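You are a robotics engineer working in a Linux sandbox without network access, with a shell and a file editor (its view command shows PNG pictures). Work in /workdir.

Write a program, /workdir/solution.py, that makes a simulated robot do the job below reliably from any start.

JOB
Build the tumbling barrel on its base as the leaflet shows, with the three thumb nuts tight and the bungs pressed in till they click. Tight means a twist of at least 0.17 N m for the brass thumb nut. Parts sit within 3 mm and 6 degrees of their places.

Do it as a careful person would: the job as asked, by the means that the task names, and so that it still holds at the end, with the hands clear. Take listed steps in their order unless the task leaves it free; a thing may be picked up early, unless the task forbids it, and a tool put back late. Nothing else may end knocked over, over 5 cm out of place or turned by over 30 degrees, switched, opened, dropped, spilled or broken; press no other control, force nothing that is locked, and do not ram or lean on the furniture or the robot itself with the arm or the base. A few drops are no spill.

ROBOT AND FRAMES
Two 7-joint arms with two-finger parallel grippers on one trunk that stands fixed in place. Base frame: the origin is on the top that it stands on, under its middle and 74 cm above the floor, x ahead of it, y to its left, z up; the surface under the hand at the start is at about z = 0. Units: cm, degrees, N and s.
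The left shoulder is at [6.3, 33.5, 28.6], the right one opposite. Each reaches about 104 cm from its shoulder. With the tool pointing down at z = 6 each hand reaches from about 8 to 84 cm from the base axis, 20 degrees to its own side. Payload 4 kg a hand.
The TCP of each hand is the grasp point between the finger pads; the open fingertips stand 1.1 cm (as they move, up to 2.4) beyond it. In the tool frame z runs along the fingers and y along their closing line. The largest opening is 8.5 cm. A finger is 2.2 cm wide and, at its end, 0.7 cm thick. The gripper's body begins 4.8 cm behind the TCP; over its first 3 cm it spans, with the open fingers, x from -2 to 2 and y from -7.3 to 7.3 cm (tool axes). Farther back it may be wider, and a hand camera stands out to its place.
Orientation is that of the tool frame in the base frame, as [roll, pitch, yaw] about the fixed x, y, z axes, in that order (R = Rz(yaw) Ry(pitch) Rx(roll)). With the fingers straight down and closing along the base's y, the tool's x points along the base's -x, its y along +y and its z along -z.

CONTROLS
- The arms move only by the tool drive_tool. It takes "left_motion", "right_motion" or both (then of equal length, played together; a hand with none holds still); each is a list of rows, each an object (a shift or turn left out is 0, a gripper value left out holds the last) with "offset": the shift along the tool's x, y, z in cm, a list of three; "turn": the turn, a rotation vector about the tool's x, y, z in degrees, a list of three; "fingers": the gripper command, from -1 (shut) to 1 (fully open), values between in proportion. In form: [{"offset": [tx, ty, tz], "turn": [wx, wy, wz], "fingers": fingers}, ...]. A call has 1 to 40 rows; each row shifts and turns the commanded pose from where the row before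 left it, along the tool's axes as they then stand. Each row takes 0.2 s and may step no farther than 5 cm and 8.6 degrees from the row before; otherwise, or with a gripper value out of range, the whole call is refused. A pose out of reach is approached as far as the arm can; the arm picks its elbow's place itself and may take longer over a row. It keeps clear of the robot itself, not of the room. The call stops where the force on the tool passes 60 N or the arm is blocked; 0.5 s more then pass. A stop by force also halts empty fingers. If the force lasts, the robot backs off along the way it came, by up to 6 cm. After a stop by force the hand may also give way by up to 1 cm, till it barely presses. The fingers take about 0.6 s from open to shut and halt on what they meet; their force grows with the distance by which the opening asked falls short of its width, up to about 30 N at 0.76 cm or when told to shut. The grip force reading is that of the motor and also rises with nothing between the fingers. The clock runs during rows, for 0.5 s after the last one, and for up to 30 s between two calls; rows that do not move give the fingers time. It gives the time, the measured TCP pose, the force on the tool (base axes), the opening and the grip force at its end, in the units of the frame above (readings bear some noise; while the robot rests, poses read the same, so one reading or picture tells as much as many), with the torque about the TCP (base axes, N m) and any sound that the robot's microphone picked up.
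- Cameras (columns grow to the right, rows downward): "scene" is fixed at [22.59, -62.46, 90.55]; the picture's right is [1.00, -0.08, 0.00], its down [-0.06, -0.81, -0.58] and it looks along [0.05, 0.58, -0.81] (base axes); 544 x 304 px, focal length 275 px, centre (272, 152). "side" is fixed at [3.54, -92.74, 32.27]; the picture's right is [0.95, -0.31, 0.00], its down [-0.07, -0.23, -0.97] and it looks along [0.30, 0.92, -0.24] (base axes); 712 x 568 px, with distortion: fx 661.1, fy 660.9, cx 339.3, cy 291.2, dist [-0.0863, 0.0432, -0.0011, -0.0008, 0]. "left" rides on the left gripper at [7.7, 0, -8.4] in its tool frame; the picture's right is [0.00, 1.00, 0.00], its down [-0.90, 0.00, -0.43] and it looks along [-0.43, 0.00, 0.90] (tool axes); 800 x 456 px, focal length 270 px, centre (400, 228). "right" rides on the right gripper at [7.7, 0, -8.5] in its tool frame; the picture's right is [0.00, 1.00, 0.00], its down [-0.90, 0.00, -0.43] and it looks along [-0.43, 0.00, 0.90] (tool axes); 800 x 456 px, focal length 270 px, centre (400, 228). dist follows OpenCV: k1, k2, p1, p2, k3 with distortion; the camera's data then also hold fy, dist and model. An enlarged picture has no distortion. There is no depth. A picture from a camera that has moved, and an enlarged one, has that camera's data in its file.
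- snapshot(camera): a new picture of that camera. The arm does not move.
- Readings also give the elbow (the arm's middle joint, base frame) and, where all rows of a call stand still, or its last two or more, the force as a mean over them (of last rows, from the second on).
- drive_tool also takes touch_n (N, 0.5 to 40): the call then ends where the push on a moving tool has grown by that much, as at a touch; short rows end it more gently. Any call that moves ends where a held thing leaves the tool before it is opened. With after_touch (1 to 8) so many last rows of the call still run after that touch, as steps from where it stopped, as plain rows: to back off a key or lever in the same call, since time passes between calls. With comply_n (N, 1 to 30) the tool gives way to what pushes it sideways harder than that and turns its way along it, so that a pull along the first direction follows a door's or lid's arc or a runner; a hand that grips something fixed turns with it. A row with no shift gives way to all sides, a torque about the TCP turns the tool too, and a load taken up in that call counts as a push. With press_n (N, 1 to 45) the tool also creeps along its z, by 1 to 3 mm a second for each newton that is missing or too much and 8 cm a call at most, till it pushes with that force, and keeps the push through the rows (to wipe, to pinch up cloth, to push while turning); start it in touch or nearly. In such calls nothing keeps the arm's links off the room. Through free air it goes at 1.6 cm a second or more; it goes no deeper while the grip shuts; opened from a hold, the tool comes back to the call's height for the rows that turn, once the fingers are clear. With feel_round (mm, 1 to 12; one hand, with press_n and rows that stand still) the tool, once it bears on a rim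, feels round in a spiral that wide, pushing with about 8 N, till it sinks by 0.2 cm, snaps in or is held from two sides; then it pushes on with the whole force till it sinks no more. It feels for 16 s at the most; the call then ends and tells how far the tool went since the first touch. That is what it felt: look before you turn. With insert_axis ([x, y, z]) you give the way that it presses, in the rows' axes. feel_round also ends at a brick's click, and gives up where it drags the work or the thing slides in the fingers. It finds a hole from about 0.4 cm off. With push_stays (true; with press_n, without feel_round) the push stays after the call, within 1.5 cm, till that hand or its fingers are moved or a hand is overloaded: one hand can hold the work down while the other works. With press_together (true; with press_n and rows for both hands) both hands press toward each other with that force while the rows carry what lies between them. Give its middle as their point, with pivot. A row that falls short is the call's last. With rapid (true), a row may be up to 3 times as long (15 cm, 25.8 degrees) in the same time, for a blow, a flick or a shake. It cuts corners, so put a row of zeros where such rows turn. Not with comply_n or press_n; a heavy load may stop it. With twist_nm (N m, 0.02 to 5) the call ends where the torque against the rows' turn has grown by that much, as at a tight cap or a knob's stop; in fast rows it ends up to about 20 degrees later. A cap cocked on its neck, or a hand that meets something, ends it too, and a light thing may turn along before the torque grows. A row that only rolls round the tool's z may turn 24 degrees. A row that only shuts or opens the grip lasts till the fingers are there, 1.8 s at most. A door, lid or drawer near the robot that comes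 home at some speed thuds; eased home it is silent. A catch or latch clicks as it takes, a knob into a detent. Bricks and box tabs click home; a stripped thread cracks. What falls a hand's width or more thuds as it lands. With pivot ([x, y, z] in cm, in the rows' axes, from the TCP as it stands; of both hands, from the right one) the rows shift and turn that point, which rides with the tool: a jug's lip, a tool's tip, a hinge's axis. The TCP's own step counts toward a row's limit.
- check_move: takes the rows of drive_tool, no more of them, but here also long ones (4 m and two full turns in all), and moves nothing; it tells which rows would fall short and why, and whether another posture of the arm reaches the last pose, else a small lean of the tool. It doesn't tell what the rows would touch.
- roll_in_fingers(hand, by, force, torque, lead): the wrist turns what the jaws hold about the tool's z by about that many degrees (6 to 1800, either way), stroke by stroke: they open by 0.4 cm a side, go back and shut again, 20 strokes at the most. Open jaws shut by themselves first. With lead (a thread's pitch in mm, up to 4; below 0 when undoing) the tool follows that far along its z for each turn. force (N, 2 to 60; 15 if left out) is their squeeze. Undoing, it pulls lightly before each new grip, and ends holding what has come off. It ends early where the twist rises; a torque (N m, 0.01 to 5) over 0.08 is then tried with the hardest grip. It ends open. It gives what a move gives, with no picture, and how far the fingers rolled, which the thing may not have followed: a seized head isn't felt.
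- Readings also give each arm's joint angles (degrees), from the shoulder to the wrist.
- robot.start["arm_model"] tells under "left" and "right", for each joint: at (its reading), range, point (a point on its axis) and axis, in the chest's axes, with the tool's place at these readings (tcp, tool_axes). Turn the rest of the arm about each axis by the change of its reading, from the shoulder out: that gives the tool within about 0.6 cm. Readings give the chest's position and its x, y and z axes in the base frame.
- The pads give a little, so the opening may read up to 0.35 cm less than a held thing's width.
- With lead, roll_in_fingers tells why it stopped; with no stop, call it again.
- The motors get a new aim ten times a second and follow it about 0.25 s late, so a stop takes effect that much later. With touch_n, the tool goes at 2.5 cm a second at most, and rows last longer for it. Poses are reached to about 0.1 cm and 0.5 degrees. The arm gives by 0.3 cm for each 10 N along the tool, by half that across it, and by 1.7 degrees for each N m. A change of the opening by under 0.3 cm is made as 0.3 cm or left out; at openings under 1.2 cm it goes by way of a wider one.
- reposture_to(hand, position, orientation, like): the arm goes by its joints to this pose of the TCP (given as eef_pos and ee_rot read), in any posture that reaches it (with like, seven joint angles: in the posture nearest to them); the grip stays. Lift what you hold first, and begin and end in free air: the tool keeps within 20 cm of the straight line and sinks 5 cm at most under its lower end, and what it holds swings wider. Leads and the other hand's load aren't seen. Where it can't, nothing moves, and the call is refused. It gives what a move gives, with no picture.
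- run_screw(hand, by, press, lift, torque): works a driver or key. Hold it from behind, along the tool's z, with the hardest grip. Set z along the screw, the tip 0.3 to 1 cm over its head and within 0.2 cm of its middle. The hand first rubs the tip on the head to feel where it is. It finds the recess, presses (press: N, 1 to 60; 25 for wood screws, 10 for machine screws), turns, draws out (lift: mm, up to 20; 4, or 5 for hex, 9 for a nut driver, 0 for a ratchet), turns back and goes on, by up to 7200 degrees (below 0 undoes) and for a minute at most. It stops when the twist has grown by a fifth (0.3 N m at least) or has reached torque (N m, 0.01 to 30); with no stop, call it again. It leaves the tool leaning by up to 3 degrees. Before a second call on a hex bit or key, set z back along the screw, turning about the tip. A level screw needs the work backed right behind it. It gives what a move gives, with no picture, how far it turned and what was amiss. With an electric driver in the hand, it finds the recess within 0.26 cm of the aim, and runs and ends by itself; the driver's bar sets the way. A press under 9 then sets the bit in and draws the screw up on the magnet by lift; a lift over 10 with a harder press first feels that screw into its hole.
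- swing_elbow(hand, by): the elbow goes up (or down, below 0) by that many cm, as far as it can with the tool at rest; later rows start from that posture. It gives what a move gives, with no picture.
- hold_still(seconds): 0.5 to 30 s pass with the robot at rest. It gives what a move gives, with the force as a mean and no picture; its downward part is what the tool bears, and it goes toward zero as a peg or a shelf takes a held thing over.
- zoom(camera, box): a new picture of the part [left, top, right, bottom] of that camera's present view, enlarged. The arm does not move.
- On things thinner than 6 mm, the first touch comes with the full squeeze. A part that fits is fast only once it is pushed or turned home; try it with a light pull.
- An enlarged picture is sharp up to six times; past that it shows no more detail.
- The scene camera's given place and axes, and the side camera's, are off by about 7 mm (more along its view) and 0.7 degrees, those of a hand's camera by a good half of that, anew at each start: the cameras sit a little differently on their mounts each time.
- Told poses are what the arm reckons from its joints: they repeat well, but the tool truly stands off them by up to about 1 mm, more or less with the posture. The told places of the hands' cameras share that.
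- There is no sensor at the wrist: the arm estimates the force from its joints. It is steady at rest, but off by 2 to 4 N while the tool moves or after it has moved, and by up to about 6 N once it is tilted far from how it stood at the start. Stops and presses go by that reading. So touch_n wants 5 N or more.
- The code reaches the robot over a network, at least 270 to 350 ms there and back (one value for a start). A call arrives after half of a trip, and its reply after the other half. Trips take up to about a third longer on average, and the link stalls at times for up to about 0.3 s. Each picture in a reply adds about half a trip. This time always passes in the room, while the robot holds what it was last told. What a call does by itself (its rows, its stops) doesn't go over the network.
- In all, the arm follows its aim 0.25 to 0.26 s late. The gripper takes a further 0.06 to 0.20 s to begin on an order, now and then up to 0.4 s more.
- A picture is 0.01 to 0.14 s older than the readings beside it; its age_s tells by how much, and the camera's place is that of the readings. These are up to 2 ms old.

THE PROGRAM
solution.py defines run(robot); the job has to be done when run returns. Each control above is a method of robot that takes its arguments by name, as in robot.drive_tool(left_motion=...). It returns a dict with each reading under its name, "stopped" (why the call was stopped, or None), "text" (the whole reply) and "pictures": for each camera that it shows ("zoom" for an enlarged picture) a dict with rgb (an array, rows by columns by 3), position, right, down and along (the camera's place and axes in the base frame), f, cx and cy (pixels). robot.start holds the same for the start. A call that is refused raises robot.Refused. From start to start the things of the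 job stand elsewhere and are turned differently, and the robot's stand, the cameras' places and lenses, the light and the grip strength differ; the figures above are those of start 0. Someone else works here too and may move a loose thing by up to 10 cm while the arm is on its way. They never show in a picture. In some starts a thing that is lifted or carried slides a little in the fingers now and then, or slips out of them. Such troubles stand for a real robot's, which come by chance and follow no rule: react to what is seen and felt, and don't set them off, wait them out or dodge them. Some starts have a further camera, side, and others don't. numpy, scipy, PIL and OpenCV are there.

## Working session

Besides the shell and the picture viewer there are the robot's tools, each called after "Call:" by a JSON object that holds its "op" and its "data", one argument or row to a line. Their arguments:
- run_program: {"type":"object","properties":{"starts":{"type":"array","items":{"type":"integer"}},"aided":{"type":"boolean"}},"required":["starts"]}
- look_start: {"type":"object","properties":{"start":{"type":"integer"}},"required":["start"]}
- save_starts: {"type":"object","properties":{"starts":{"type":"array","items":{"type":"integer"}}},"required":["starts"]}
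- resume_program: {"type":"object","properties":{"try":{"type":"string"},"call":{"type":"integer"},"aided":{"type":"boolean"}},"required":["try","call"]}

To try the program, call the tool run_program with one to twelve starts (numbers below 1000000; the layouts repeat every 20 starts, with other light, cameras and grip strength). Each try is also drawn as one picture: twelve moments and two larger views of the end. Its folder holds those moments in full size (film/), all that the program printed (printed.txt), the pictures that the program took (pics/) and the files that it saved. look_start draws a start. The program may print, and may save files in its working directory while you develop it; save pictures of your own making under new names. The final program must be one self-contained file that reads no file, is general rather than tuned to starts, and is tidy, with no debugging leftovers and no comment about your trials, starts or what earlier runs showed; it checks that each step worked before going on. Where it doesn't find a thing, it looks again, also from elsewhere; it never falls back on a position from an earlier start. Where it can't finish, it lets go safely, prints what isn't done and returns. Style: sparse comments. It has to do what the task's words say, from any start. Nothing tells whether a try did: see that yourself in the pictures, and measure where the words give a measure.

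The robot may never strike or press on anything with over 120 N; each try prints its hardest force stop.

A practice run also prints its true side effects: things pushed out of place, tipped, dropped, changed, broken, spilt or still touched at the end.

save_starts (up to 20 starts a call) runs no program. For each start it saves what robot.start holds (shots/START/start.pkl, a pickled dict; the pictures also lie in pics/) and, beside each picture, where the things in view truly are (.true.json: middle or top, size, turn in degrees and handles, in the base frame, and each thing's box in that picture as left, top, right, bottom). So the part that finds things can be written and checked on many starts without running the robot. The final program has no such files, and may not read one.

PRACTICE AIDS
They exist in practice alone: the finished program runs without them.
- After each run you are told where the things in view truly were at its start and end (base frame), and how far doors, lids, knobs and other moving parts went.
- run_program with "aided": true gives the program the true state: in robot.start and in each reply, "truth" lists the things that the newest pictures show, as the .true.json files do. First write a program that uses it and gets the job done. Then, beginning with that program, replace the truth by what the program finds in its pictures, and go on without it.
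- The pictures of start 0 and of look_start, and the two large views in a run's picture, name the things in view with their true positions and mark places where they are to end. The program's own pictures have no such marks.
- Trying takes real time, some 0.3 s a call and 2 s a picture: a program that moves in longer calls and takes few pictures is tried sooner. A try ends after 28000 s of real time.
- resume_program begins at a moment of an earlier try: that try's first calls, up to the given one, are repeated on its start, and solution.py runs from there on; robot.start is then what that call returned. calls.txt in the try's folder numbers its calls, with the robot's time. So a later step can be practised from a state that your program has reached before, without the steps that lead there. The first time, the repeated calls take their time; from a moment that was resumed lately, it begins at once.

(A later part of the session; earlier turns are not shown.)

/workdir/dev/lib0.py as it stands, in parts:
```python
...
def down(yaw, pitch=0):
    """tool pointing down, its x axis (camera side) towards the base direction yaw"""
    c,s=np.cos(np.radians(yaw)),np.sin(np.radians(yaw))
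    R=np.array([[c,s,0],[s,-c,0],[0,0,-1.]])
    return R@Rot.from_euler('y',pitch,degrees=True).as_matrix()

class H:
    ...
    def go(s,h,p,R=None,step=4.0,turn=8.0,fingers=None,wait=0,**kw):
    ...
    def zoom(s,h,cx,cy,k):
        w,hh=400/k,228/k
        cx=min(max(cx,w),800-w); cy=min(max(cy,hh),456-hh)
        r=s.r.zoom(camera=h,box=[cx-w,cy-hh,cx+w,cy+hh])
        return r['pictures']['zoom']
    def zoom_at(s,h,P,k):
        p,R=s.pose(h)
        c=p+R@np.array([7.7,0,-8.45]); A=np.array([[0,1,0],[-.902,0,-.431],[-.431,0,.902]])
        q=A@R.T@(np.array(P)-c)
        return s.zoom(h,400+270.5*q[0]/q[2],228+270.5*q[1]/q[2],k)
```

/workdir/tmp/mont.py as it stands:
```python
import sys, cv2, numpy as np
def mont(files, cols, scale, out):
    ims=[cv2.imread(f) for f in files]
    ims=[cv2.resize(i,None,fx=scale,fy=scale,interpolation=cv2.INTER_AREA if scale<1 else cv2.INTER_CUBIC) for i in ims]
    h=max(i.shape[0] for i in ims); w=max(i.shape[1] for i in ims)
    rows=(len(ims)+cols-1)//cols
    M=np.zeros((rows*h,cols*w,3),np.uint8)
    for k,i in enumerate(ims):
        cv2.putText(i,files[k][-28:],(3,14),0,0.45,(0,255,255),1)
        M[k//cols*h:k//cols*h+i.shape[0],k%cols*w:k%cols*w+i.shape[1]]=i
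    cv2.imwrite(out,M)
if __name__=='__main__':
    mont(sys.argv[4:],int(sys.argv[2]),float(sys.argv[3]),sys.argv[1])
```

```bash
cd /workdir; d=$(ls -d runs/* | tail -1); cat $d/printed.txt; ls $d/pics | grep png | tr '\n' ' '
```

```text
go right [36.  0. 19.] err [0.01 0.03 0.02] [ 0.  -0.1  0. ] F [0.8, -2.4, 1.2] open 8.52 0.1 None [] clock 1.5 0.4
clock: 1.5
left_eef_pos: [44.02, 40.08, 26.52]
left_ee_rot: [-180.0, 0.0, -180.0]
left_ft_force: [0.0, 0.0, 0.0]
left_torque: [0.0, 0.0, 0.0]
left_opening: 8.52
left_grip_force: 0.2
left_joint angles: [32.4, 18.1, 57.0, 100.7, -16.1, 69.9, -151.1]
left_elbow: [17.89, 26.41, 68.4]
right_eef_pos: [36.01, 0.03, 19.02]
right_ee_rot: [180.0, 0.1, 180.0]
right_ft_force: [0.8, -2.4, 1.2]
right_torque: [0.44, -0.11, 0.06]
right_opening: 8.52
right_grip_force: 0.1
right_joint angles: [45.9, 25.3, -2.4, 96.7, 1.3, 57.9, 131.2]
right_elbow: [18.92, -20.5, 66.59]
right joints allow a turn about the tool's z of: [360.0, -100.0]
chest position: [-0.01, -0.01, 28.59]
chest axes: [[1.0, 0.0, 0.0], [0.0, 1.0, 0.0], [0.0, 0.0, 1.0]]
go right [42.  0. 19.] err [-0.01 -0.03 -0.05] [ 0.1  0.1 -0. ] F [-1.5, -1.1, 1.9] open 8.52 0.1 None [] clock 5.1 0.4
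go right [34.  0. 19.] err [ 0.   -0.01  0.08] [ 0.09  0.05 -0.2 ] F [1.5, -1.7, -0.2] open 8.52 0.1 None [] clock 8.3 0.6
go right [34. -3. 19.] err [-0.02 -0.02  0.08] [-0.27 -0.07  0.3 ] F [1.2, -0.3, 0.5] open 8.52 0.0 None [] clock 13.3 1.0
go right [ 40. -15.  25.] err [ 0.08  0.02 -0.06] [ 0.3 -0.  -0.2] F [-1.1, 1.1, 0.2] open 8.52 0.0 None [] clock 16.6 0.6
go left [38. 25. 19.] err [ 0.01 -0.02 -0.05] [ 0.2 -0.1  0. ] F [-0.7, 2.9, -1.3] open 8.52 0.1 None [] clock 18.4 0.5
go left [45.  27.5 20. ] err [0.02 0.07 0.02] [0.  0.2 0. ] F [-0.5, -0.7, -0.7] open 8.52 0.1 None [] clock 21.8 0.4
{'stopped': None, 'text': 'left hand would fall short: row 1 (row 1: joint 6, 7 at its end (1 is at the shoulder); short by 67.7 cm and 0.0 degrees; no clear posture reaches the last pose from here)', 'left hand would fall short': 'row 1 (row 1: joint 6, 7 at its end (1 is at the shoulder); short by 67.7 cm and 0.0 degrees; no clear posture reaches the last pose from here)', 'pictures': {}}
{'stopped': None, 'text': 'clock: 24.8\nleft_eef_pos: [45.0, 27.54, 20.02]\nleft_ee_rot: [180.0, 0.0, -180.0]\nleft_ft_force: [-0.7, -0.5, 0.0]\nleft_mean force: [-0.67, -0.47, -0.04]\nleft_torque: [0.33, 0.01, 0.09]\nleft_opening: 8.52\nleft_grip_force: 0.1\nleft_joint angles: [50.0, 26.0, 59.3, 107.0, -25.4, 61.5, -160.7]\nleft_elbow: [18.79, 19.1, 66.19]\nright_eef_pos: [40.06, -14.95, 24.91]\nright_ee_rot: [179.8, 0.0, -180.0]\nright_ft_force: [-1.2, 1.2, 0.2]\nright_mean force: [-1.13, 1.24, 0.21]\nright_torque: [-0.06, -0.28, -0.04]\nright_opening: 8.52\nright_grip_force: 0.2\nright_joint angles: [5.5, 16.2, -28.2, 100.9, 8.1, 64.9, 143.8]\nright_elbow: [17.4, -32.49, 69.11]\nchest position: [-0.01, -0.01, 28.59]\nchest axes: [[1.0, 0.0, 0.0], [0.0, 1.0, 0.0], [0.0, 0.0, 1.0]]', 'clock':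 24.8, 'left_eef_pos': [45.0, 27.54, 20.02], 'left_ee_rot': [180.0, 0.0, -180.0], 'left_ft_force': [-0.7, -0.5, 0.0], 'left_mean force': [-0.67, -0.47, -0.04], 'left_torque': [0.33, 0.01, 0.09], 'left_opening': 8.52, 'left_grip_force': 0.1, 'left_joint angles': [50.0, 26.0, 59.3, 107.0, -25.4, 61.5, -160.7], 'left_elbow': [18.79, 19.1, 66.19], 'right_eef_pos': [40.06, -14.95, 24.91], 'right_ee_rot': [179.8, 0.0, -180.0], 'right_ft_force': [-1.2, 1.2, 0.2], 'right_mean force': [-1.13, 1.24, 0.21], 'right_torque': [-0.06, -0.28, -0.04], 'right_opening': 8.52, 'right_grip_force': 0.2, 'right_joint angles': [5.5, 16.2, -28.2, 100.9, 8.1, 64.9, 143.8], 'right_elbow': [17.4, -32.49, 69.11], 'chest position': [-0.01, -0.01, 28.59], 'chest axes': [[1.0, 0.0, 0.0], [0.0, 1.0, 0.0], [0.0, 0.0, 1.0]], 'pictures': {}}
000_left.png 000_right.png 000_scene.png 000_side.png 002_zoom.png 003_zoom.png 004_zoom.png 005_zoom.png 006_zoom.png 009_zoom.png 010_zoom.png 012_zoom.png 013_zoom.png 016_zoom.png 017_zoom.png 021_zoom.png 022_zoom.png 023_zoom.png 024_zoom.png 025_zoom.png 027_zoom.png 028_zoom.png 029_zoom.png 
```

```bash
cd /workdir; p=runs/003_start0/pics; python3 tmp/mont.py tmp/m1.png 2 1 $p/0{02,03,04,05,06,09}_zoom.png; python3 tmp/mont.py tmp/m2.png 2 1 $p/0{21,22,23,24,25,27,28,29}_zoom.png; python3 tmp/mont.py tmp/m3.png 2 1 $p/0{12,13,16,17}_zoom.png; cat $p/002_zoom.json
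```

```text
{"position": [28.26, 0.05, 27.48], "right": [0.0003, 1.0, 0.003], "down": [0.9019, -0.0015, 0.4319], "along": [0.4319, 0.0026, -0.9019], "f": 486.7, "cx": 400.5, "cy": 340.5, "age_s": 0.02}
```

View /workdir/tmp/m1.png

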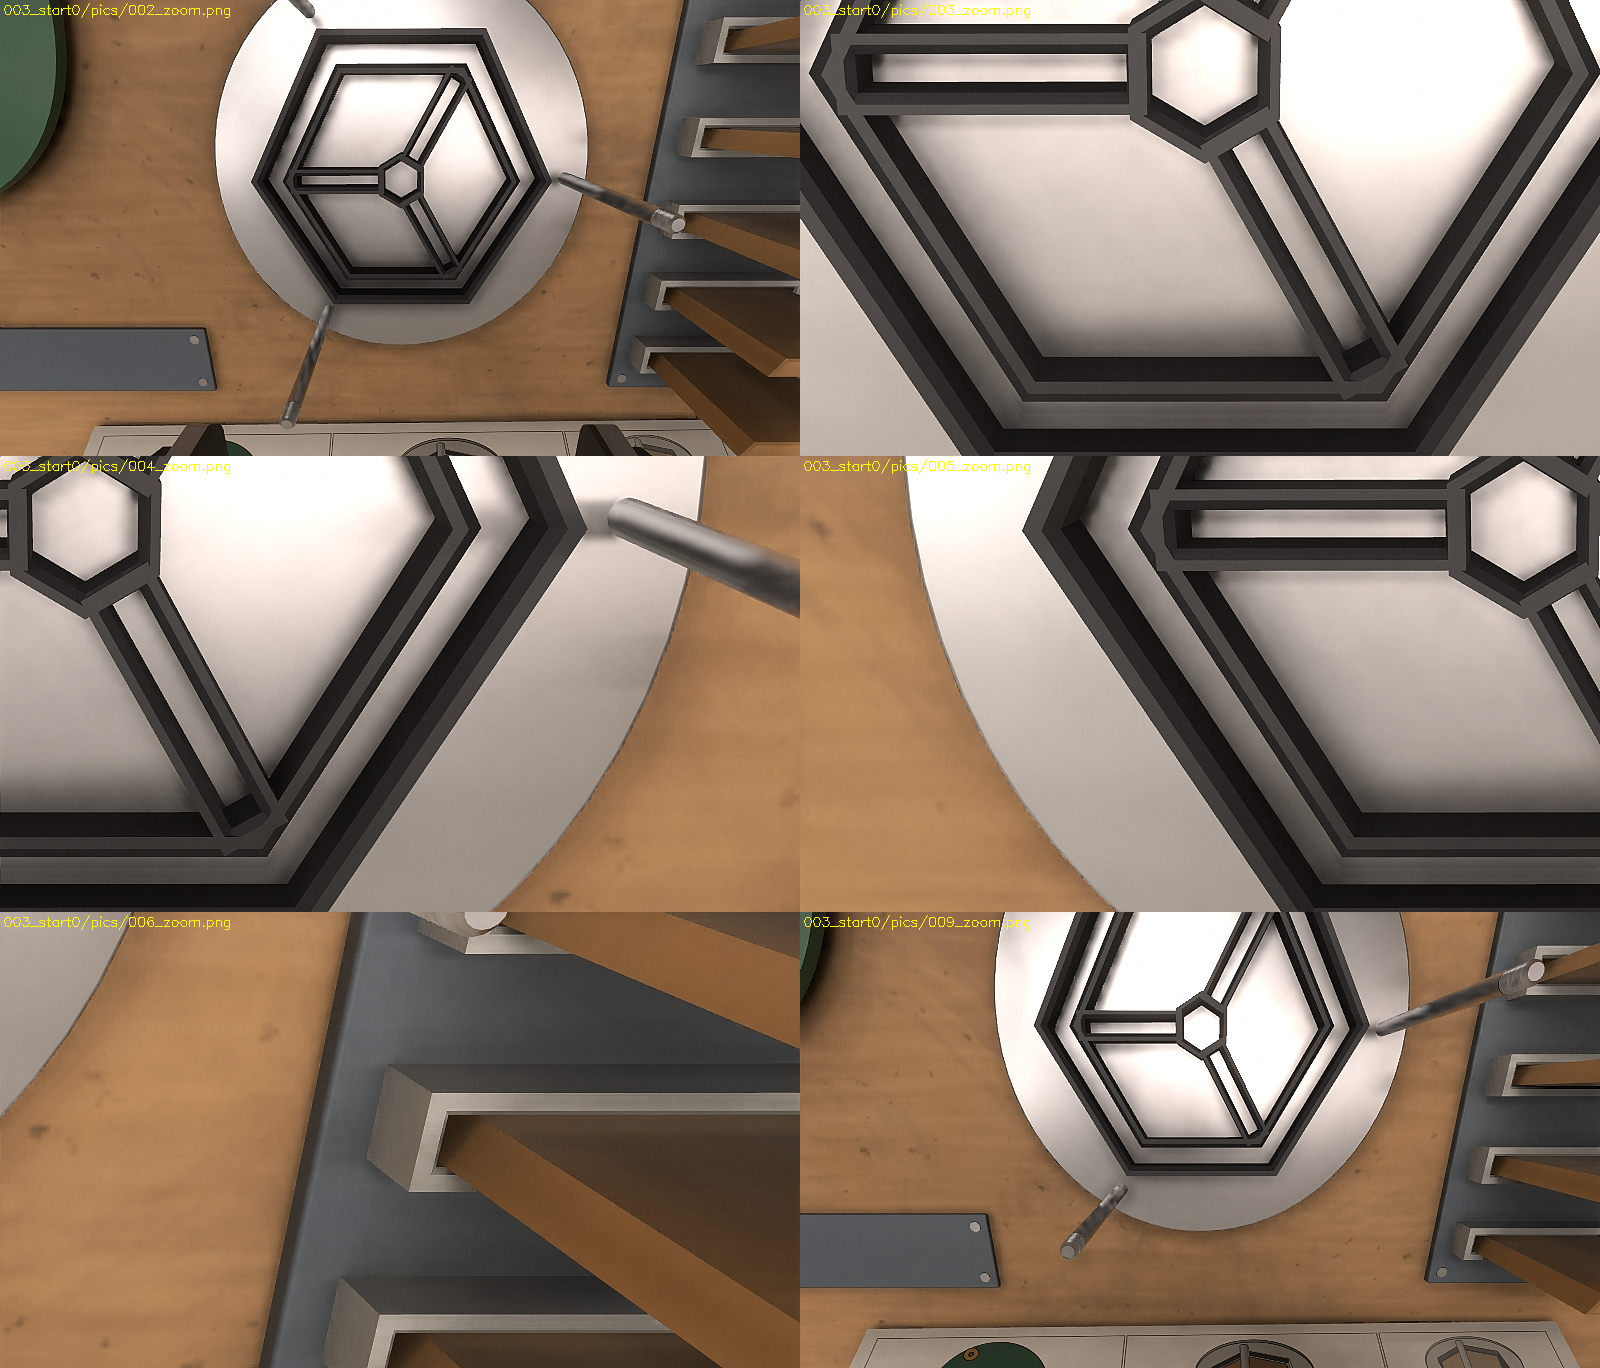

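View /workdir/tmp/m2.png

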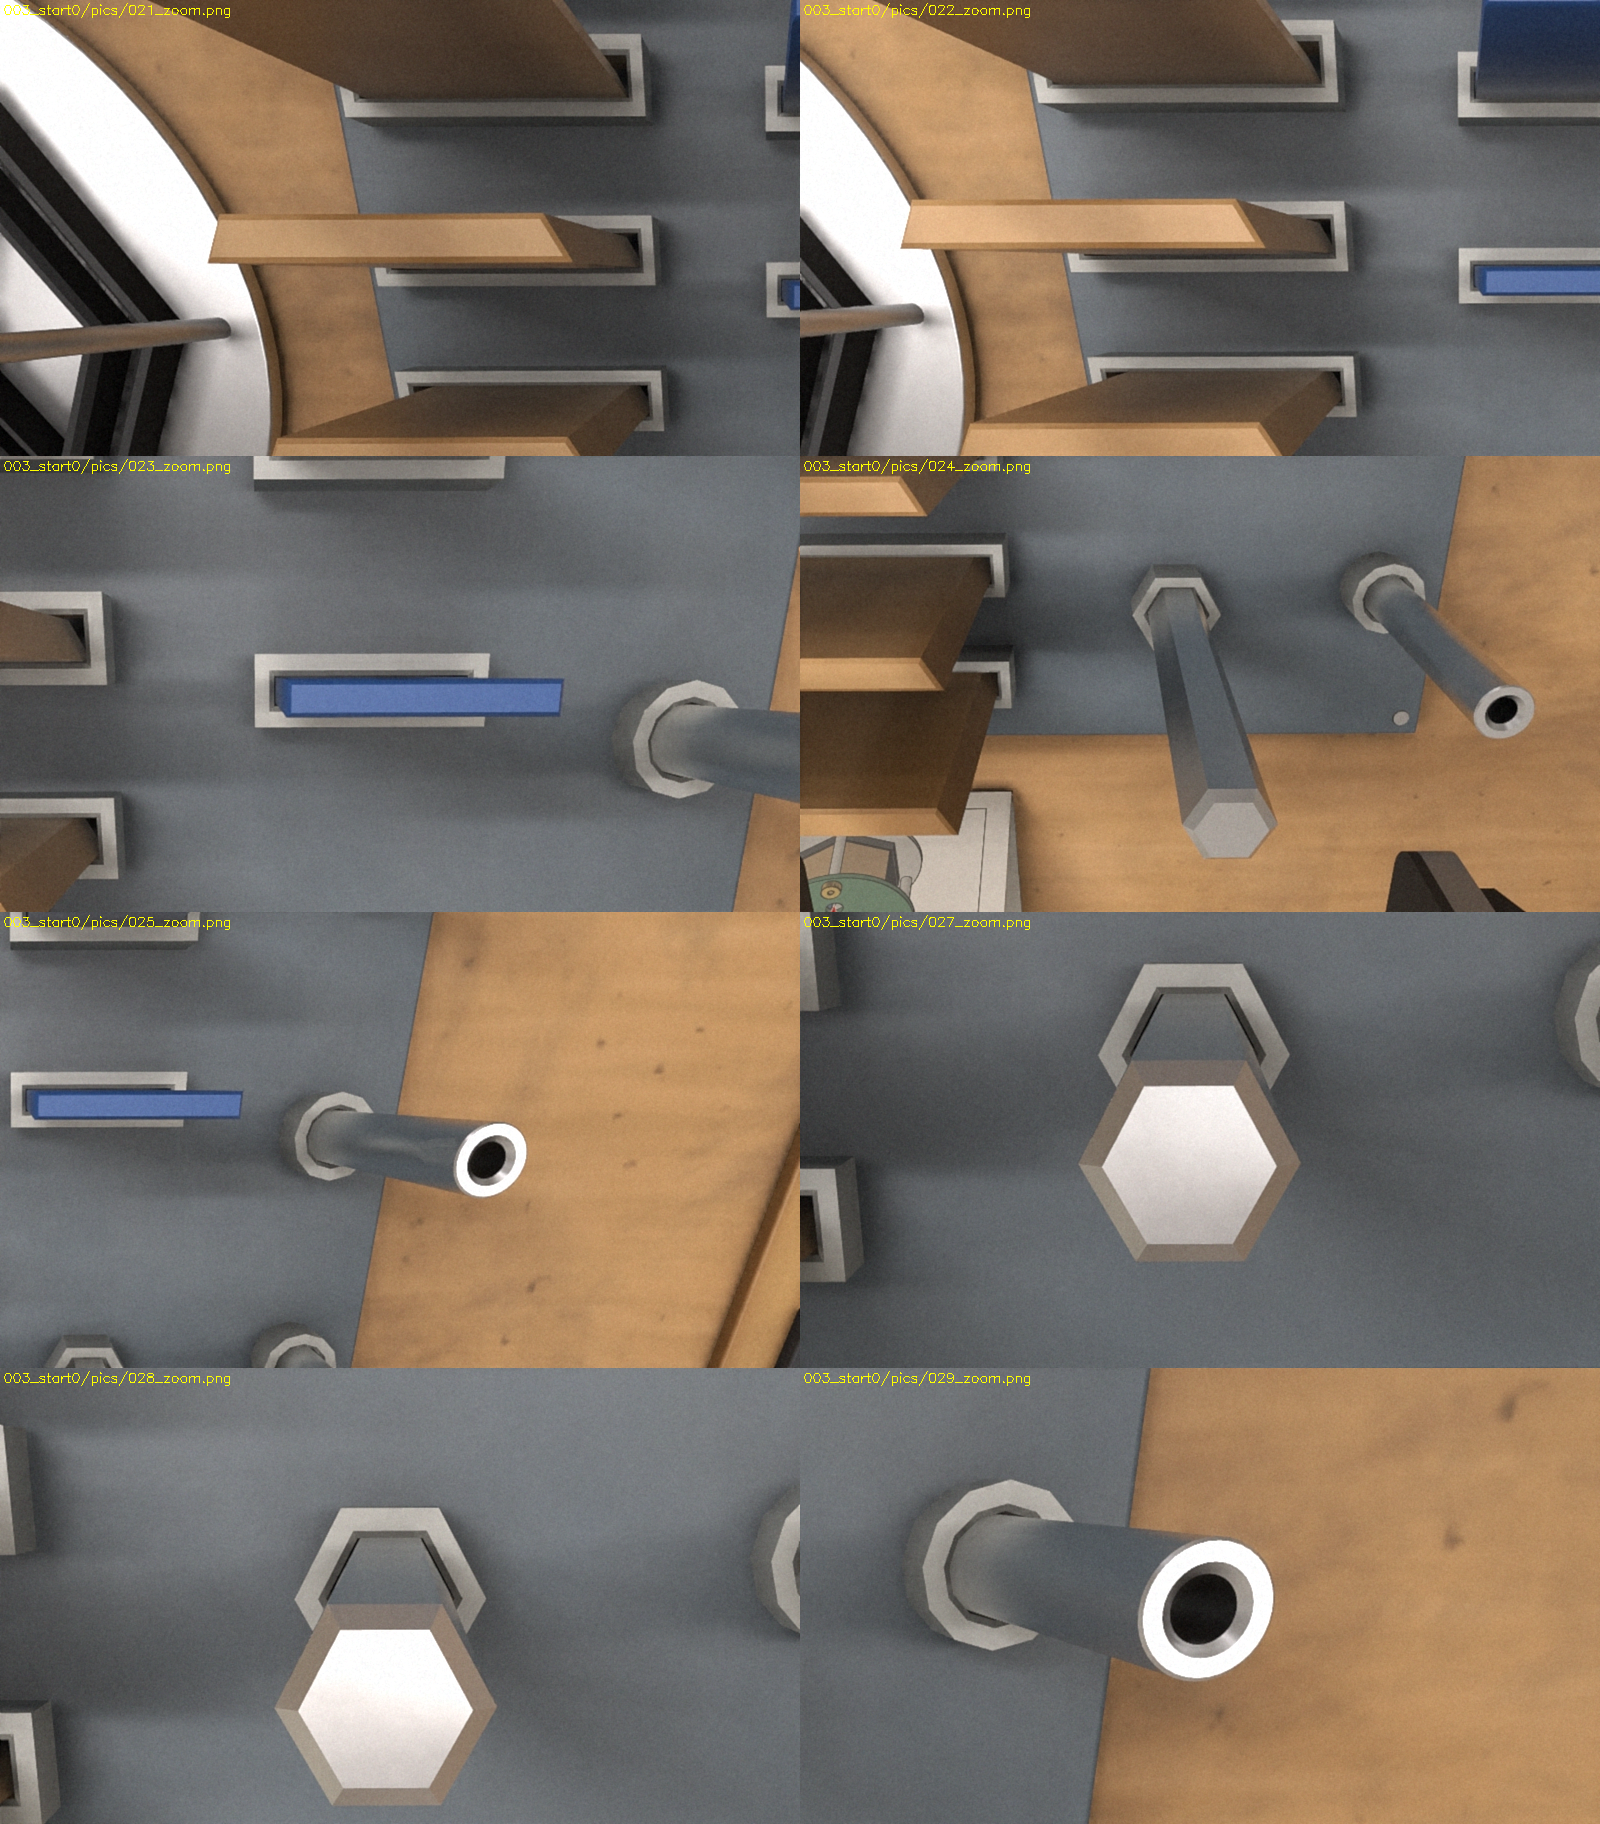

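```bash
cd /workdir; cat > dev/e2.py <<'EOF'
def run(robot):
    a=H(robot)
    B=np.array([31.5,0,0.])
    recs=[]
    def rec(h,pic,tag):
        recs.append(dict(hand=h,tag=tag,pic={k:v for k,v in pic.items() if k!='rgb'},pos=a.last[h+'_eef_pos'],rot=a.last[h+'_ee_rot'],q=a.last[h+'_joint angles'],op=a.last[h+'_opening']))
    def view(h,yaw,pitch,dist,k=2.0,off=(0,0)):
        R=down(yaw,pitch)
        p=B+[off[0],off[1],2]-R[:,2]*dist
        a.go(h,p,R,wait=2)
        rec(h,a.zoom_at(h,B+[0,0,2],k),'base')
    for x in (240,400,560):
        rec('right',a.zoom('right',x,330,3),'fing')
    view('right',180,0,22,2,(5,0))
    view('right',180,0,30,2.5,(5,0))
    view('right',180,25,24,2)
    view('right',180,-15,24,2)
    view('right',120,0,22,2)
    view('right',120,25,24,2)
    view('right',70,0,26,2,(-3,0))
    view('right',180,0,24,2,(0,-8))
    view('right',240,0,22,2)
    view('right',240,25,24,2)
    view('right',270,40,24,2)
    view('right',290,0,26,2,(-3,0))
    view('right',200,0,26,2,(0,6))
    a.go('right',[40,-25,25],down(180),fingers=-1,wait=3)
    rec('right',a.zoom('right',400,330,3),'fing')
    rec('right',a.zoom('right',400,300,6),'fing')
    r=robot.zoom(camera='side',box=[380,0,620,200])
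    r=robot.snapshot(camera='side')
    pickle.dump(recs,open('recs.pkl','wb'))
EOF
cat dev/lib0.py dev/e2.py > solution.py
```

```text
(no output)
```

Call:
{"op": "run_program", "data": {
  "starts": [0]
}}

```text
start 0: the program ran to its end; ended at 44 s after 34 calls; force stops 0; side effects: none; picture: runs/004_start0/film.png
truly, at the start (base frame, cm): wooden stave middle [21.5, 18.0, 5.6], turned -90.0 degrees; wooden stave middle [25.5, 18.0, 5.6], turned -90.0 degrees; wooden stave middle [29.5, 18.0, 5.6], turned -90.0 degrees; wooden stave middle [33.5, 18.0, 5.6], turned -90.0 degrees; wooden stave middle [37.5, 18.0, 5.6], turned -90.0 degrees; wooden stave middle [41.5, 18.0, 5.6], turned -90.0 degrees; blue vane middle [21.5, 27.5, 5.5], turned -90.0 degrees; blue vane middle [26.0, 27.5, 5.5], turned -90.0 degrees; blue vane middle [30.5, 27.5, 5.5], turned -90.0 degrees; six-sided axle middle [39.0, 27.5, 7.6], turned -90.0 degrees; spacer tube middle [24.5, 34.4, 5.6], turned -90.0 degrees; spacer tube middle [31.5, 34.4, 5.6], turned -90.0 degrees; spacer tube middle [38.5, 34.4, 5.6], turned -90.0 degrees; green end plate middle [23.4, -25.3, 1.9], turned -86.0 degrees; brass thumb nut middle [54.3, -25.1, 0.8], turned 86.0 degrees; orange bung middle [43.5, -43.7, 1.2], turned 137.0 degrees
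truly, at the end (base frame, cm): wooden stave middle [21.5, 18.0, 5.6], turned -90.0 degrees; wooden stave middle [25.5, 18.0, 5.6], turned -90.0 degrees; wooden stave middle [29.5, 18.0, 5.6], turned -90.0 degrees; wooden stave middle [33.5, 18.0, 5.6], turned -90.0 degrees; wooden stave middle [37.5, 18.0, 5.6], turned -90.0 degrees; wooden stave middle [41.5, 18.0, 5.6], turned -90.0 degrees; blue vane middle [21.5, 27.5, 5.5], turned -90.0 degrees; blue vane middle [26.0, 27.5, 5.5], turned -90.0 degrees; blue vane middle [30.5, 27.5, 5.5], turned -90.0 degrees; six-sided axle middle [39.0, 27.5, 7.6], turned -90.0 degrees; spacer tube middle [24.5, 34.4, 5.6], turned -90.0 degrees; spacer tube middle [31.5, 34.4, 5.6], turned -90.0 degrees; spacer tube middle [38.5, 34.4, 5.6], turned -90.0 degrees; green end plate middle [23.4, -25.3, 1.9], turned -86.0 degrees; brass thumb nut middle [54.3, -25.1, 0.8], turned 86.0 degrees; orange bung middle [43.5, -43.7, 1.2], turned 137.0 degrees
go right [36.5  0.  24. ] err [-0.06 -0.02  0.02] [ 0.1 -0.1 -0.1] F [1.8, -0.6, 1.2] open 8.52 0.1 None [] clock 3.1 0.5
go right [36.5  0.  32. ] err [0.08 0.07 0.  ] [-0.1  0.2  0. ] F [0.6, 0.0, 0.6] open 8.52 0.1 None [] clock 5.1 0.4
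go right [41.64 -0.   23.75] err [ 0.03 -0.09 -0.03] [-0.   0.1  0.2] F [0.2, 1.3, 1.0] open 8.52 0.2 None [] clock 7.5 0.5
go right [25.29  0.   25.18] err [0.03 0.14 0.03] [ 0.19 -0.2   0.05] F [3.0, -1.0, 0.4] open 8.52 0.1 None [] clock 10.4 0.6
go right [31.5  0.  24. ] err [-0.02 -0.07 -0.03] [-0.26 -0.15 -0.1 ] F [-0.8, -0.9, 0.9] open 8.52 0.1 None [] clock 13.7 0.6
go right [36.57 -8.78 23.75] err [0.03 0.05 0.02] [ 0.05 -0.08  0.06] F [-1.1, -0.8, 1.1] open 8.52 0.0 None [] clock 16.1 0.5
go right [28.5  0.  28. ] err [ 0.   -0.06 -0.06] [-0.22 -0.03  0.  ] F [0.2, -0.9, 1.6] open 8.52 0.0 None [] clock 19.4 0.8
go right [31.5 -8.  26. ] err [-0.03  0.01 -0.03] [ 0.2  0.2 -0.2] F [-0.2, 0.9, 1.0] open 8.52 0.2 None [] clock 23.9 1.0
go right [31.5  0.  24. ] err [-0.03 -0.04  0.02] [0.05 0.09 0.2 ] F [-0.5, -1.7, 2.0] open 8.52 0.0 None [] clock 27.4 0.8
go right [36.57  8.78 23.75] err [-0.01  0.04 -0.03] [ 0.13 -0.18  0.04] F [0.2, -2.2, 2.5] open 8.52 0.1 None [] clock 30.0 0.6
go right [31.5  15.43 20.39] err [ 3.89 -5.48  2.52] [ 12.06  -3.32 -24.06] F [2.1, 0.9, 1.4] open 8.52 0.1 None [] clock 31.6 0.4
go right [28.5  0.  28. ] err [0.03 0.01 0.  ] [ 0.03 -0.09  0.2 ] F [-0.1, 0.4, 1.0] open 8.52 0.1 None [] clock 34.7 0.6
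go right [31.5  6.  28. ] err [ 0.02 -0.04 -0.03] [-0.13  0.06 -0.3 ] F [0.8, -0.1, 0.7] open 8.52 0.1 None [] clock 38.8 0.9
go right [ 40. -25.  25.] err [ 0.06  0.02 -0.05] [-0.   0.1  0.1] F [-0.6, 1.3, 1.3] open 0.0 24.2 None [] clock 42.4 0.8
```

```bash
cd /workdir; d=$(ls -d runs/* | tail -1); cat $d/printed.txt; ls $d; ls $d/pics | grep png | tr '\n' ' '; python3 tmp/mont.py tmp/m1.png 4 0.6 $d/pics/*zoom.png
```

```text
go right [36.5  0.  24. ] err [-0.06 -0.02  0.02] [ 0.1 -0.1 -0.1] F [1.8, -0.6, 1.2] open 8.52 0.1 None [] clock 3.1 0.5
go right [36.5  0.  32. ] err [0.08 0.07 0.  ] [-0.1  0.2  0. ] F [0.6, 0.0, 0.6] open 8.52 0.1 None [] clock 5.1 0.4
go right [41.64 -0.   23.75] err [ 0.03 -0.09 -0.03] [-0.   0.1  0.2] F [0.2, 1.3, 1.0] open 8.52 0.2 None [] clock 7.5 0.5
go right [25.29  0.   25.18] err [0.03 0.14 0.03] [ 0.19 -0.2   0.05] F [3.0, -1.0, 0.4] open 8.52 0.1 None [] clock 10.4 0.6
go right [31.5  0.  24. ] err [-0.02 -0.07 -0.03] [-0.26 -0.15 -0.1 ] F [-0.8, -0.9, 0.9] open 8.52 0.1 None [] clock 13.7 0.6
go right [36.57 -8.78 23.75] err [0.03 0.05 0.02] [ 0.05 -0.08  0.06] F [-1.1, -0.8, 1.1] open 8.52 0.0 None [] clock 16.1 0.5
go right [28.5  0.  28. ] err [ 0.   -0.06 -0.06] [-0.22 -0.03  0.  ] F [0.2, -0.9, 1.6] open 8.52 0.0 None [] clock 19.4 0.8
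go right [31.5 -8.  26. ] err [-0.03  0.01 -0.03] [ 0.2  0.2 -0.2] F [-0.2, 0.9, 1.0] open 8.52 0.2 None [] clock 23.9 1.0
go right [31.5  0.  24. ] err [-0.03 -0.04  0.02] [0.05 0.09 0.2 ] F [-0.5, -1.7, 2.0] open 8.52 0.0 None [] clock 27.4 0.8
go right [36.57  8.78 23.75] err [-0.01  0.04 -0.03] [ 0.13 -0.18  0.04] F [0.2, -2.2, 2.5] open 8.52 0.1 None [] clock 30.0 0.6
go right [31.5  15.43 20.39] err [ 3.89 -5.48  2.52] [ 12.06  -3.32 -24.06] F [2.1, 0.9, 1.4] open 8.52 0.1 None [] clock 31.6 0.4
go right [28.5  0.  28. ] err [0.03 0.01 0.  ] [ 0.03 -0.09  0.2 ] F [-0.1, 0.4, 1.0] open 8.52 0.1 None [] clock 34.7 0.6
go right [31.5  6.  28. ] err [ 0.02 -0.04 -0.03] [-0.13  0.06 -0.3 ] F [0.8, -0.1, 0.7] open 8.52 0.1 None [] clock 38.8 0.9
go right [ 40. -25.  25.] err [ 0.06  0.02 -0.05] [-0.   0.1  0.1] F [-0.6, 1.3, 1.3] open 0.0 24.2 None [] clock 42.4 0.8
calls.txt
film
film.png
pics
printed.txt
recs.pkl
solution.py
000_left.png 000_right.png 000_scene.png 000_side.png 001_zoom.png 002_zoom.png 003_zoom.png 005_zoom.png 008_zoom.png 010_zoom.png 013_zoom.png 015_zoom.png 018_zoom.png 020_zoom.png 023_zoom.png 025_zoom.png 028_zoom.png 030_zoom.png 032_zoom.png 035_zoom.png 037_zoom.png 038_zoom.png 039_zoom.png 040_side.png 
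```

View /workdir/tmp/m1.png

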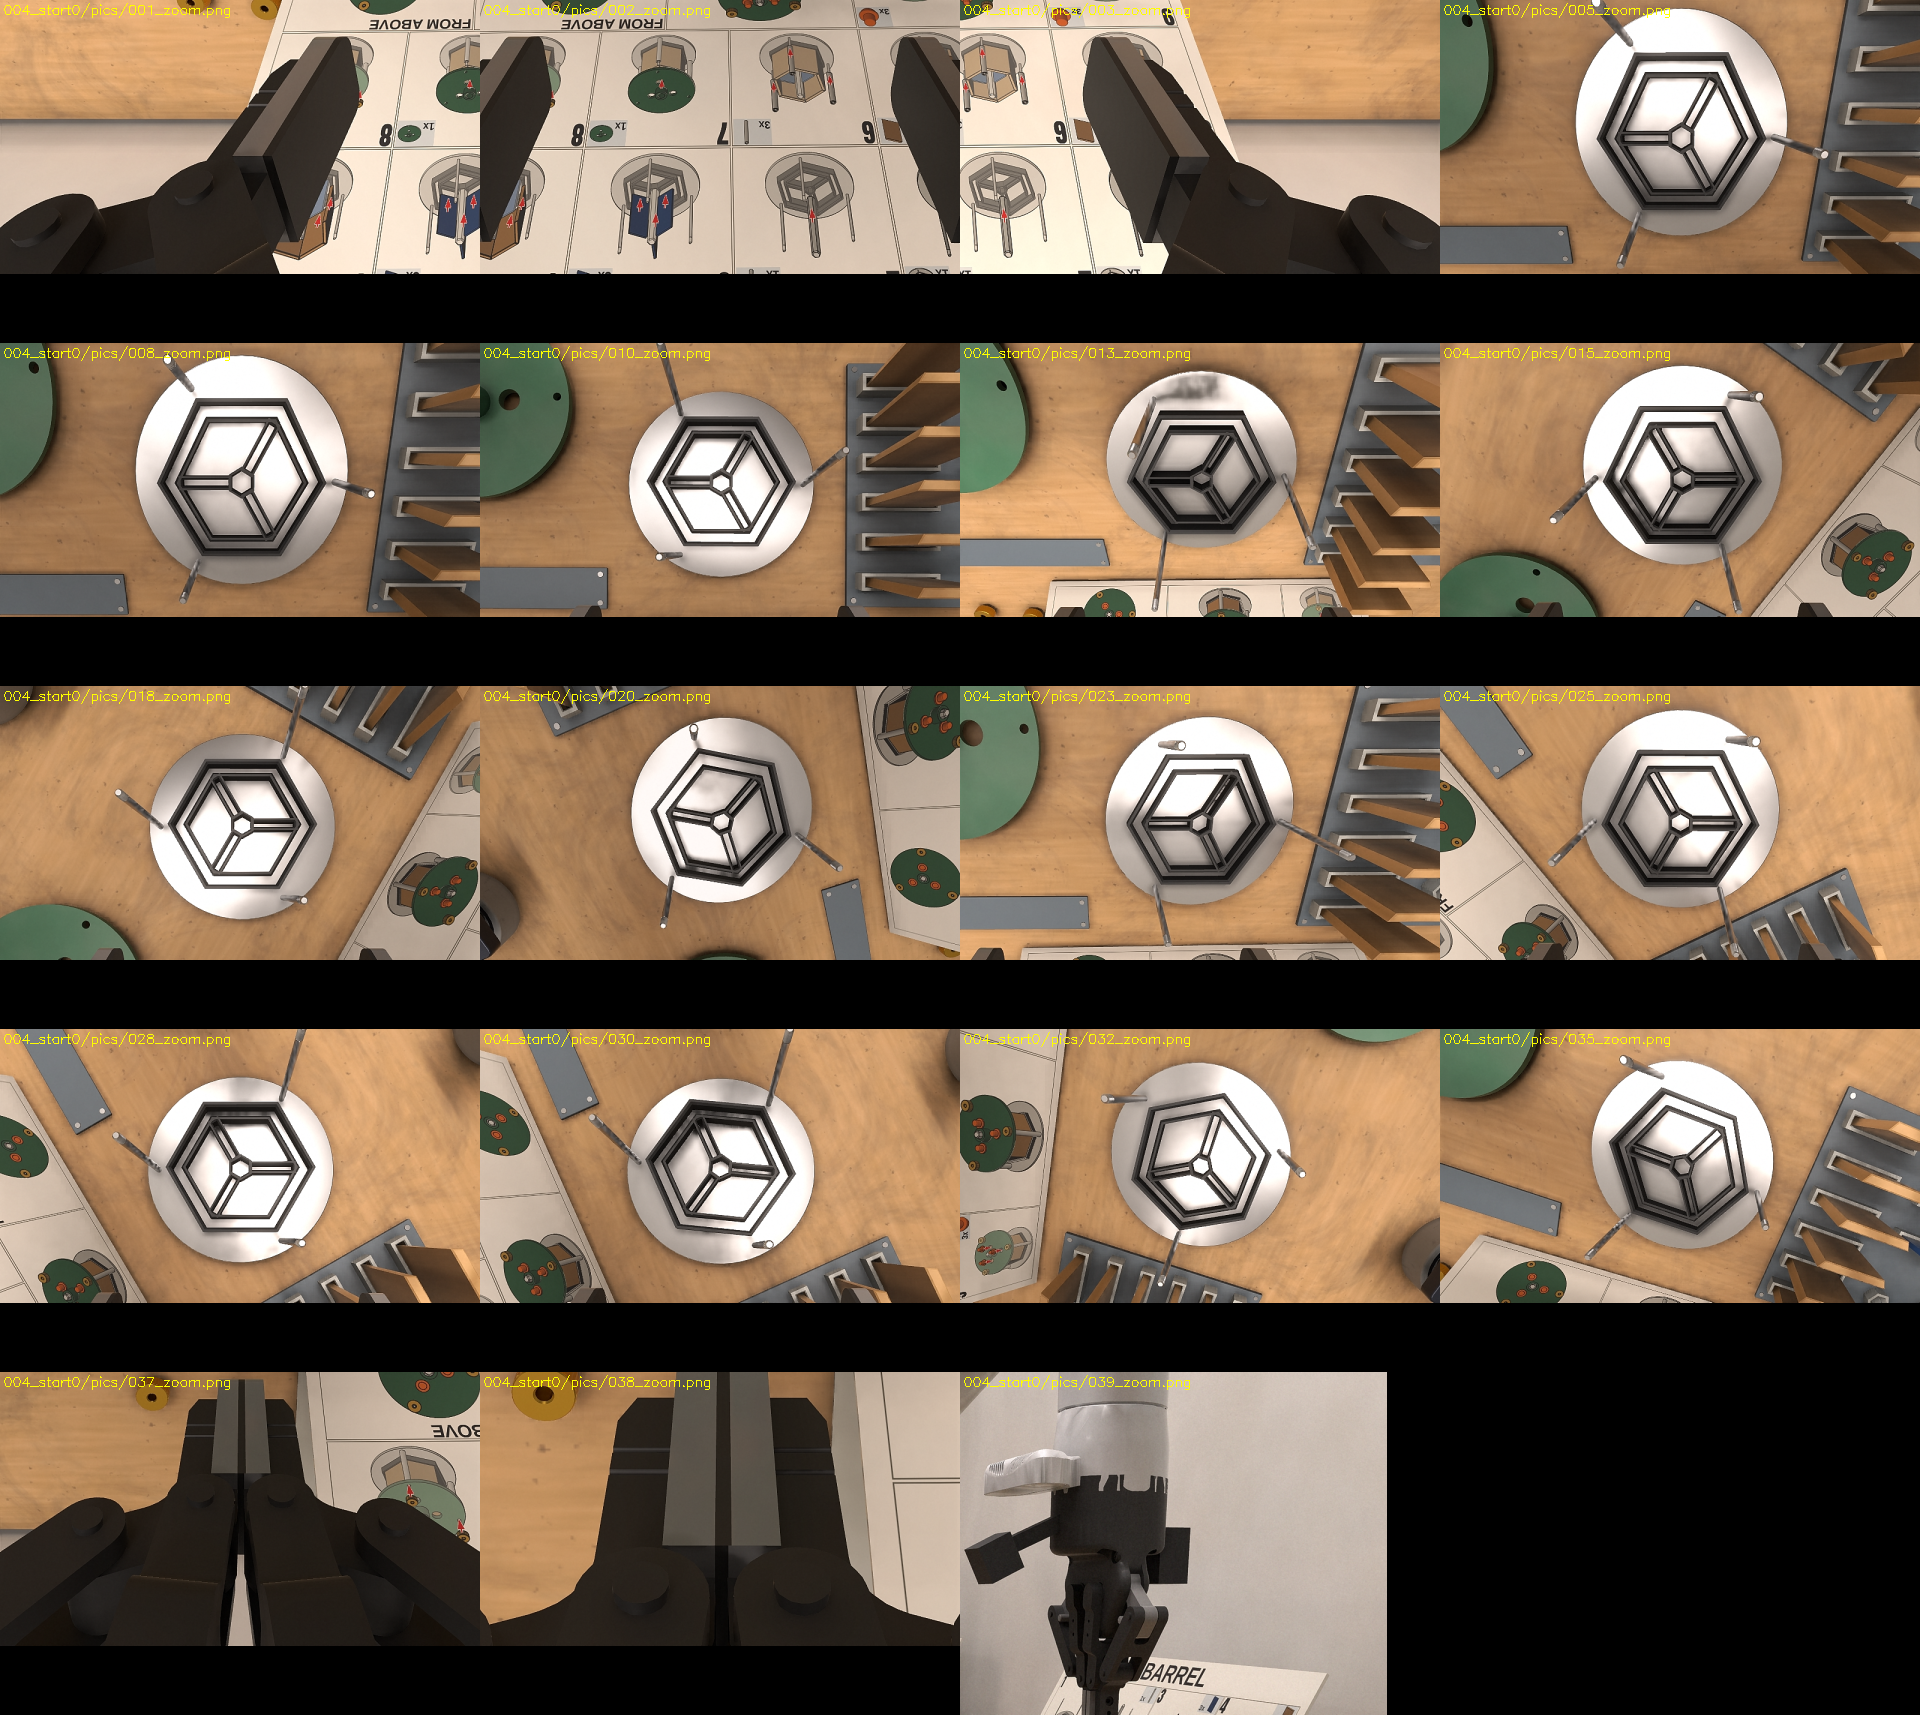

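```bash
cd /workdir; cat > dev/util.py <<'EOF'
import numpy as np, cv2, json, glob, pickle
from scipy.spatial.transform import Rotation as Rot
def load(f):
    d=json.load(open(f[:-4]+'.json'))
    d={k:(np.array(v) if isinstance(v,list) else v) for k,v in d.items()}
    d['rgb']=cv2.imread(f)[:,:,::-1].copy()
    return d
def cam(p,dl=np.zeros(6)):
    R=np.array([p['right'],p['down'],p['along']]).T
    u,_,vt=np.linalg.svd(R); R=u@vt
    return p['position']+R@dl[:3], R@Rot.from_rotvec(dl[3:]).as_matrix()
def proj(p,X,dl=np.zeros(6)):
    c,R=cam(p,dl); q=(np.asarray(X)-c)@R
    return np.stack([p['cx']+p['f']*q[...,0]/q[...,2],p['cy']+p['f']*q[...,1]/q[...,2]],-1)-0.5
def ray(p,uv,dl=np.zeros(6)):
    c,R=cam(p,dl); uv=np.asarray(uv,float)+0.5
    d=np.stack([(uv[...,0]-p['cx'])/p['f'],(uv[...,1]-p['cy'])/p['f'],np.ones(uv.shape[:-1])],-1)@R.T
    return c,d
def onplane(p,uv,z,dl=np.zeros(6)):
    c,d=ray(p,uv,dl); return c+d*((z-c[2])/d[...,2])[...,None]
def ortho(p,z,x0,x1,y0,y1,res,dl=np.zeros(6)):
    xs=np.arange(x0,x1,res); ys=np.arange(y0,y1,res)
    X=np.stack(list(np.meshgrid(xs,ys,indexing='ij'))+[np.full((len(xs),len(ys)),z)],-1)
    uv=proj(p,X,dl).astype(np.float32)
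    return cv2.remap(p['rgb'],uv[...,0],uv[...,1],cv2.INTER_CUBIC)
EOF
cat > dev/cal1.py <<'EOF'
import sys; sys.path.insert(0,'dev')
from util import *
from scipy.optimize import least_squares
recs=pickle.load(open('runs/004_start0/recs.pkl','rb'))
for r in recs:
    R=Rot.from_euler('xyz',r['rot'],degrees=True).as_matrix(); c,Rc=cam(r['pic'])
    print(np.round(R.T@(c-r['pos']),3), np.round(Rot.from_matrix(R.T@Rc).as_euler('xyz',degrees=True),2), r['pic']['f'],r['pic']['cx'],r['pic']['cy'])
fs=sorted(glob.glob('runs/004_start0/pics/*zoom.png'))[3:16]
P=[load(f) for f in fs]
# track the table's grain in orthophotos
O=[]
for p in P:
    o=ortho(p,0,5,55,-25,25,0.04); O.append(cv2.cvtColor(o,cv2.COLOR_RGB2GRAY))
sift=cv2.SIFT_create(contrastThreshold=0.008)
K=[sift.detectAndCompute(cv2.cvtColor(p['rgb'],cv2.COLOR_RGB2GRAY),None) for p in P]
M=[]
bf=cv2.BFMatcher()
for i in range(len(P)):
    for j in range(i):
        ms=[m for m,n in bf.knnMatch(K[i][1],K[j][1],k=2) if m.distance<0.75*n.distance]
        if not ms: continue
        a=np.array([K[i][0][m.queryIdx].pt for m in ms])-.25;b=np.array([K[j][0][m.trainIdx].pt for m in ms])-.25
        A=onplane(P[i],a,0);B=onplane(P[j],b,0)
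        ok=(np.linalg.norm(A-B,axis=1)<1.2)&(np.linalg.norm(A[:,:2]-[31.5,0],axis=1)>11.5)&(A[:,0]<46)&(A[:,1]<11)&(np.linalg.norm(A[:,:2]-[23.4,-25.3],axis=1)>12)&~((A[:,0]>39)&(A[:,1]<-13))
        if ok.sum(): M.append((i,j,a[ok],b[ok]))
print(sum(len(m[2]) for m in M))
def res(x):
    return np.concatenate([(onplane(P[i],a,x[6],x[:6])-onplane(P[j],b,x[6],x[:6]))[:,:2].ravel() for i,j,a,b in M])
s=least_squares(res,np.zeros(7),loss='cauchy',f_scale=0.03)
print(s.x[:3],np.degrees(s.x[3:6]),s.x[6],np.median(abs(s.fun)))
np.save('tmp/dl0.npy',s.x)
for (i,j,a,b) in M:
    if len(a)>8: print(i,j,len(a),np.round(np.median((onplane(P[i],a,s.x[6],s.x[:6])-onplane(P[j],b,s.x[6],s.x[:6]))[:,:2],axis=0),3))
EOF
python3 dev/cal1.py
```

```text
[ 7.715e+00  1.000e-03 -8.493e+00] [-25.49   0.1   89.94] 811.4 880.0 -78.0
[ 7.715  0.011 -8.503] [-25.5    0.1   89.93] 811.4 400.0 -78.0
[ 7.715  0.011 -8.503] [-25.5    0.1   89.93] 811.4 -80.0 -78.0
[ 7.685e+00  1.000e-03 -8.493e+00] [-25.5    0.11  89.91] 540.9 400.6 429.6
[ 7.72   0.015 -8.463] [-2.550e+01  8.000e-02  8.997e+01] 676.1 400.3 494.2
[ 7.746  0.022 -8.497] [-2.555e+01  6.000e-02  8.991e+01] 540.9 398.0 344.8
[ 7.688 -0.    -8.472] [-25.52   0.12  89.92] 540.9 403.8 347.0
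[ 7.729 -0.017 -8.461] [-2.546e+01  5.000e-02  8.991e+01] 540.9 399.0 339.4
[ 7.727 -0.011 -8.468] [-2.544e+01 -4.000e-02  8.992e+01] 540.9 401.2 344.2
[ 7.682 -0.025 -8.497] [-2.539e+01 -4.000e-02  8.991e+01] 540.9 356.0 370.8
[ 7.69   0.013 -8.493] [-25.52   0.12  90.02] 540.9 268.8 343.4
[ 7.691  0.024 -8.48 ] [-2.560e+01  1.000e-02  8.994e+01] 540.9 400.8 335.8
[ 7.687  0.044 -8.489] [-2.558e+01  2.000e-02  8.999e+01] 540.9 399.8 346.8
[ 7.677  0.012 -8.456] [-2.561e+01  4.000e-02  8.998e+01] 540.9 404.6 338.8
[ 7.642  0.037 -8.5  ] [-2.548e+01 -2.000e-02  9.000e+01] 540.9 443.6 368.8
[ 7.735  0.02  -8.487] [-25.54   0.09  89.9 ] 540.9 489.8 384.2
[ 7.715  0.043 -8.487] [-25.5    0.09  89.91] 811.4 400.0 -78.0
[ 7.715  0.043 -8.487] [-25.5   0.1  89.9] 1621.9 400.0 -203.8
3602
[0.02087639 0.15827303 0.0234605 ] [ 0.44326975 -0.19457494 -0.21589561] -0.0004686672656326052 0.02632098701738128
1 0 54 [ 0.006 -0.018]
2 0 36 [-0.007  0.019]
2 1 36 [-0.016  0.027]
3 0 33 [0.005 0.033]
3 1 21 [0.001 0.064]
3 2 21 [0.014 0.002]
4 0 26 [0.025 0.039]
4 1 22 [0.011 0.046]
4 2 25 [0.025 0.031]
4 3 23 [ 0.006 -0.012]
5 0 17 [0.024 0.009]
5 1 17 [0.005 0.016]
5 2 61 [ 0.02  -0.004]
5 3 12 [ 0.009 -0.039]
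5 4 52 [-0.008 -0.038]
6 0 14 [0.015 0.098]
6 1 19 [0.004 0.119]
6 2 29 [0.016 0.072]
6 3 17 [0.    0.026]
6 4 68 [0.005 0.032]
6 5 67 [0.011 0.09 ]
7 0 44 [-0.001  0.028]
7 1 32 [-0.005  0.044]
7 2 33 [0.002 0.021]
7 3 53 [-0.006 -0.016]
7 4 35 [-0.021 -0.011]
7 5 26 [-0.017  0.025]
7 6 29 [-0.009 -0.07 ]
8 0 23 [0.027 0.017]
8 1 21 [0.011 0.04 ]
8 2 50 [0.029 0.025]
8 3 27 [ 0.017 -0.023]
8 4 23 [ 0.008 -0.033]
8 5 67 [0.015 0.02 ]
8 6 36 [ 0.009 -0.057]
8 7 38 [0.03  0.003]
9 0 37 [-0.015  0.005]
9 1 28 [-0.024  0.048]
9 2 83 [0.005 0.011]
9 3 17 [-0.022 -0.001]
9 4 31 [-0.014 -0.016]
9 5 112 [-0.009  0.017]
9 6 93 [-0.017 -0.057]
9 7 33 [-0.011 -0.005]
9 8 104 [-0.017 -0.008]
10 0 25 [0.007 0.032]
10 1 28 [0.    0.042]
10 2 61 [0.02  0.007]
10 3 15 [ 0.006 -0.007]
10 4 35 [-0.003 -0.03 ]
10 5 106 [0.011 0.008]
10 6 82 [-0.003 -0.068]
10 7 26 [0.016 0.007]
10 8 93 [ 0.007 -0.02 ]
10 9 211 [ 0.02 -0.01]
11 0 14 [-0.027  0.028]
11 1 12 [-0.044  0.049]
11 2 38 [-0.018  0.016]
11 3 19 [-0.042  0.   ]
11 4 27 [-0.047 -0.018]
11 5 130 [-0.031  0.026]
11 6 70 [-0.04  -0.041]
11 7 15 [-0.027 -0.01 ]
11 8 112 [-0.037  0.008]
11 9 129 [-0.022  0.013]
11 10 133 [-0.041  0.022]
12 0 35 [-0.021 -0.002]
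12 1 34 [-0.028  0.016]
12 2 51 [-0.014  0.   ]
12 3 25 [-0.042 -0.038]
12 4 21 [-0.035 -0.05 ]
12 5 36 [-0.025  0.001]
12 6 27 [-0.031 -0.065]
12 7 52 [-0.017 -0.026]
12 8 55 [-0.038 -0.017]
12 9 61 [-0.012 -0.   ]
12 10 45 [-0.034  0.008]
12 11 34 [0.004 0.002]
```

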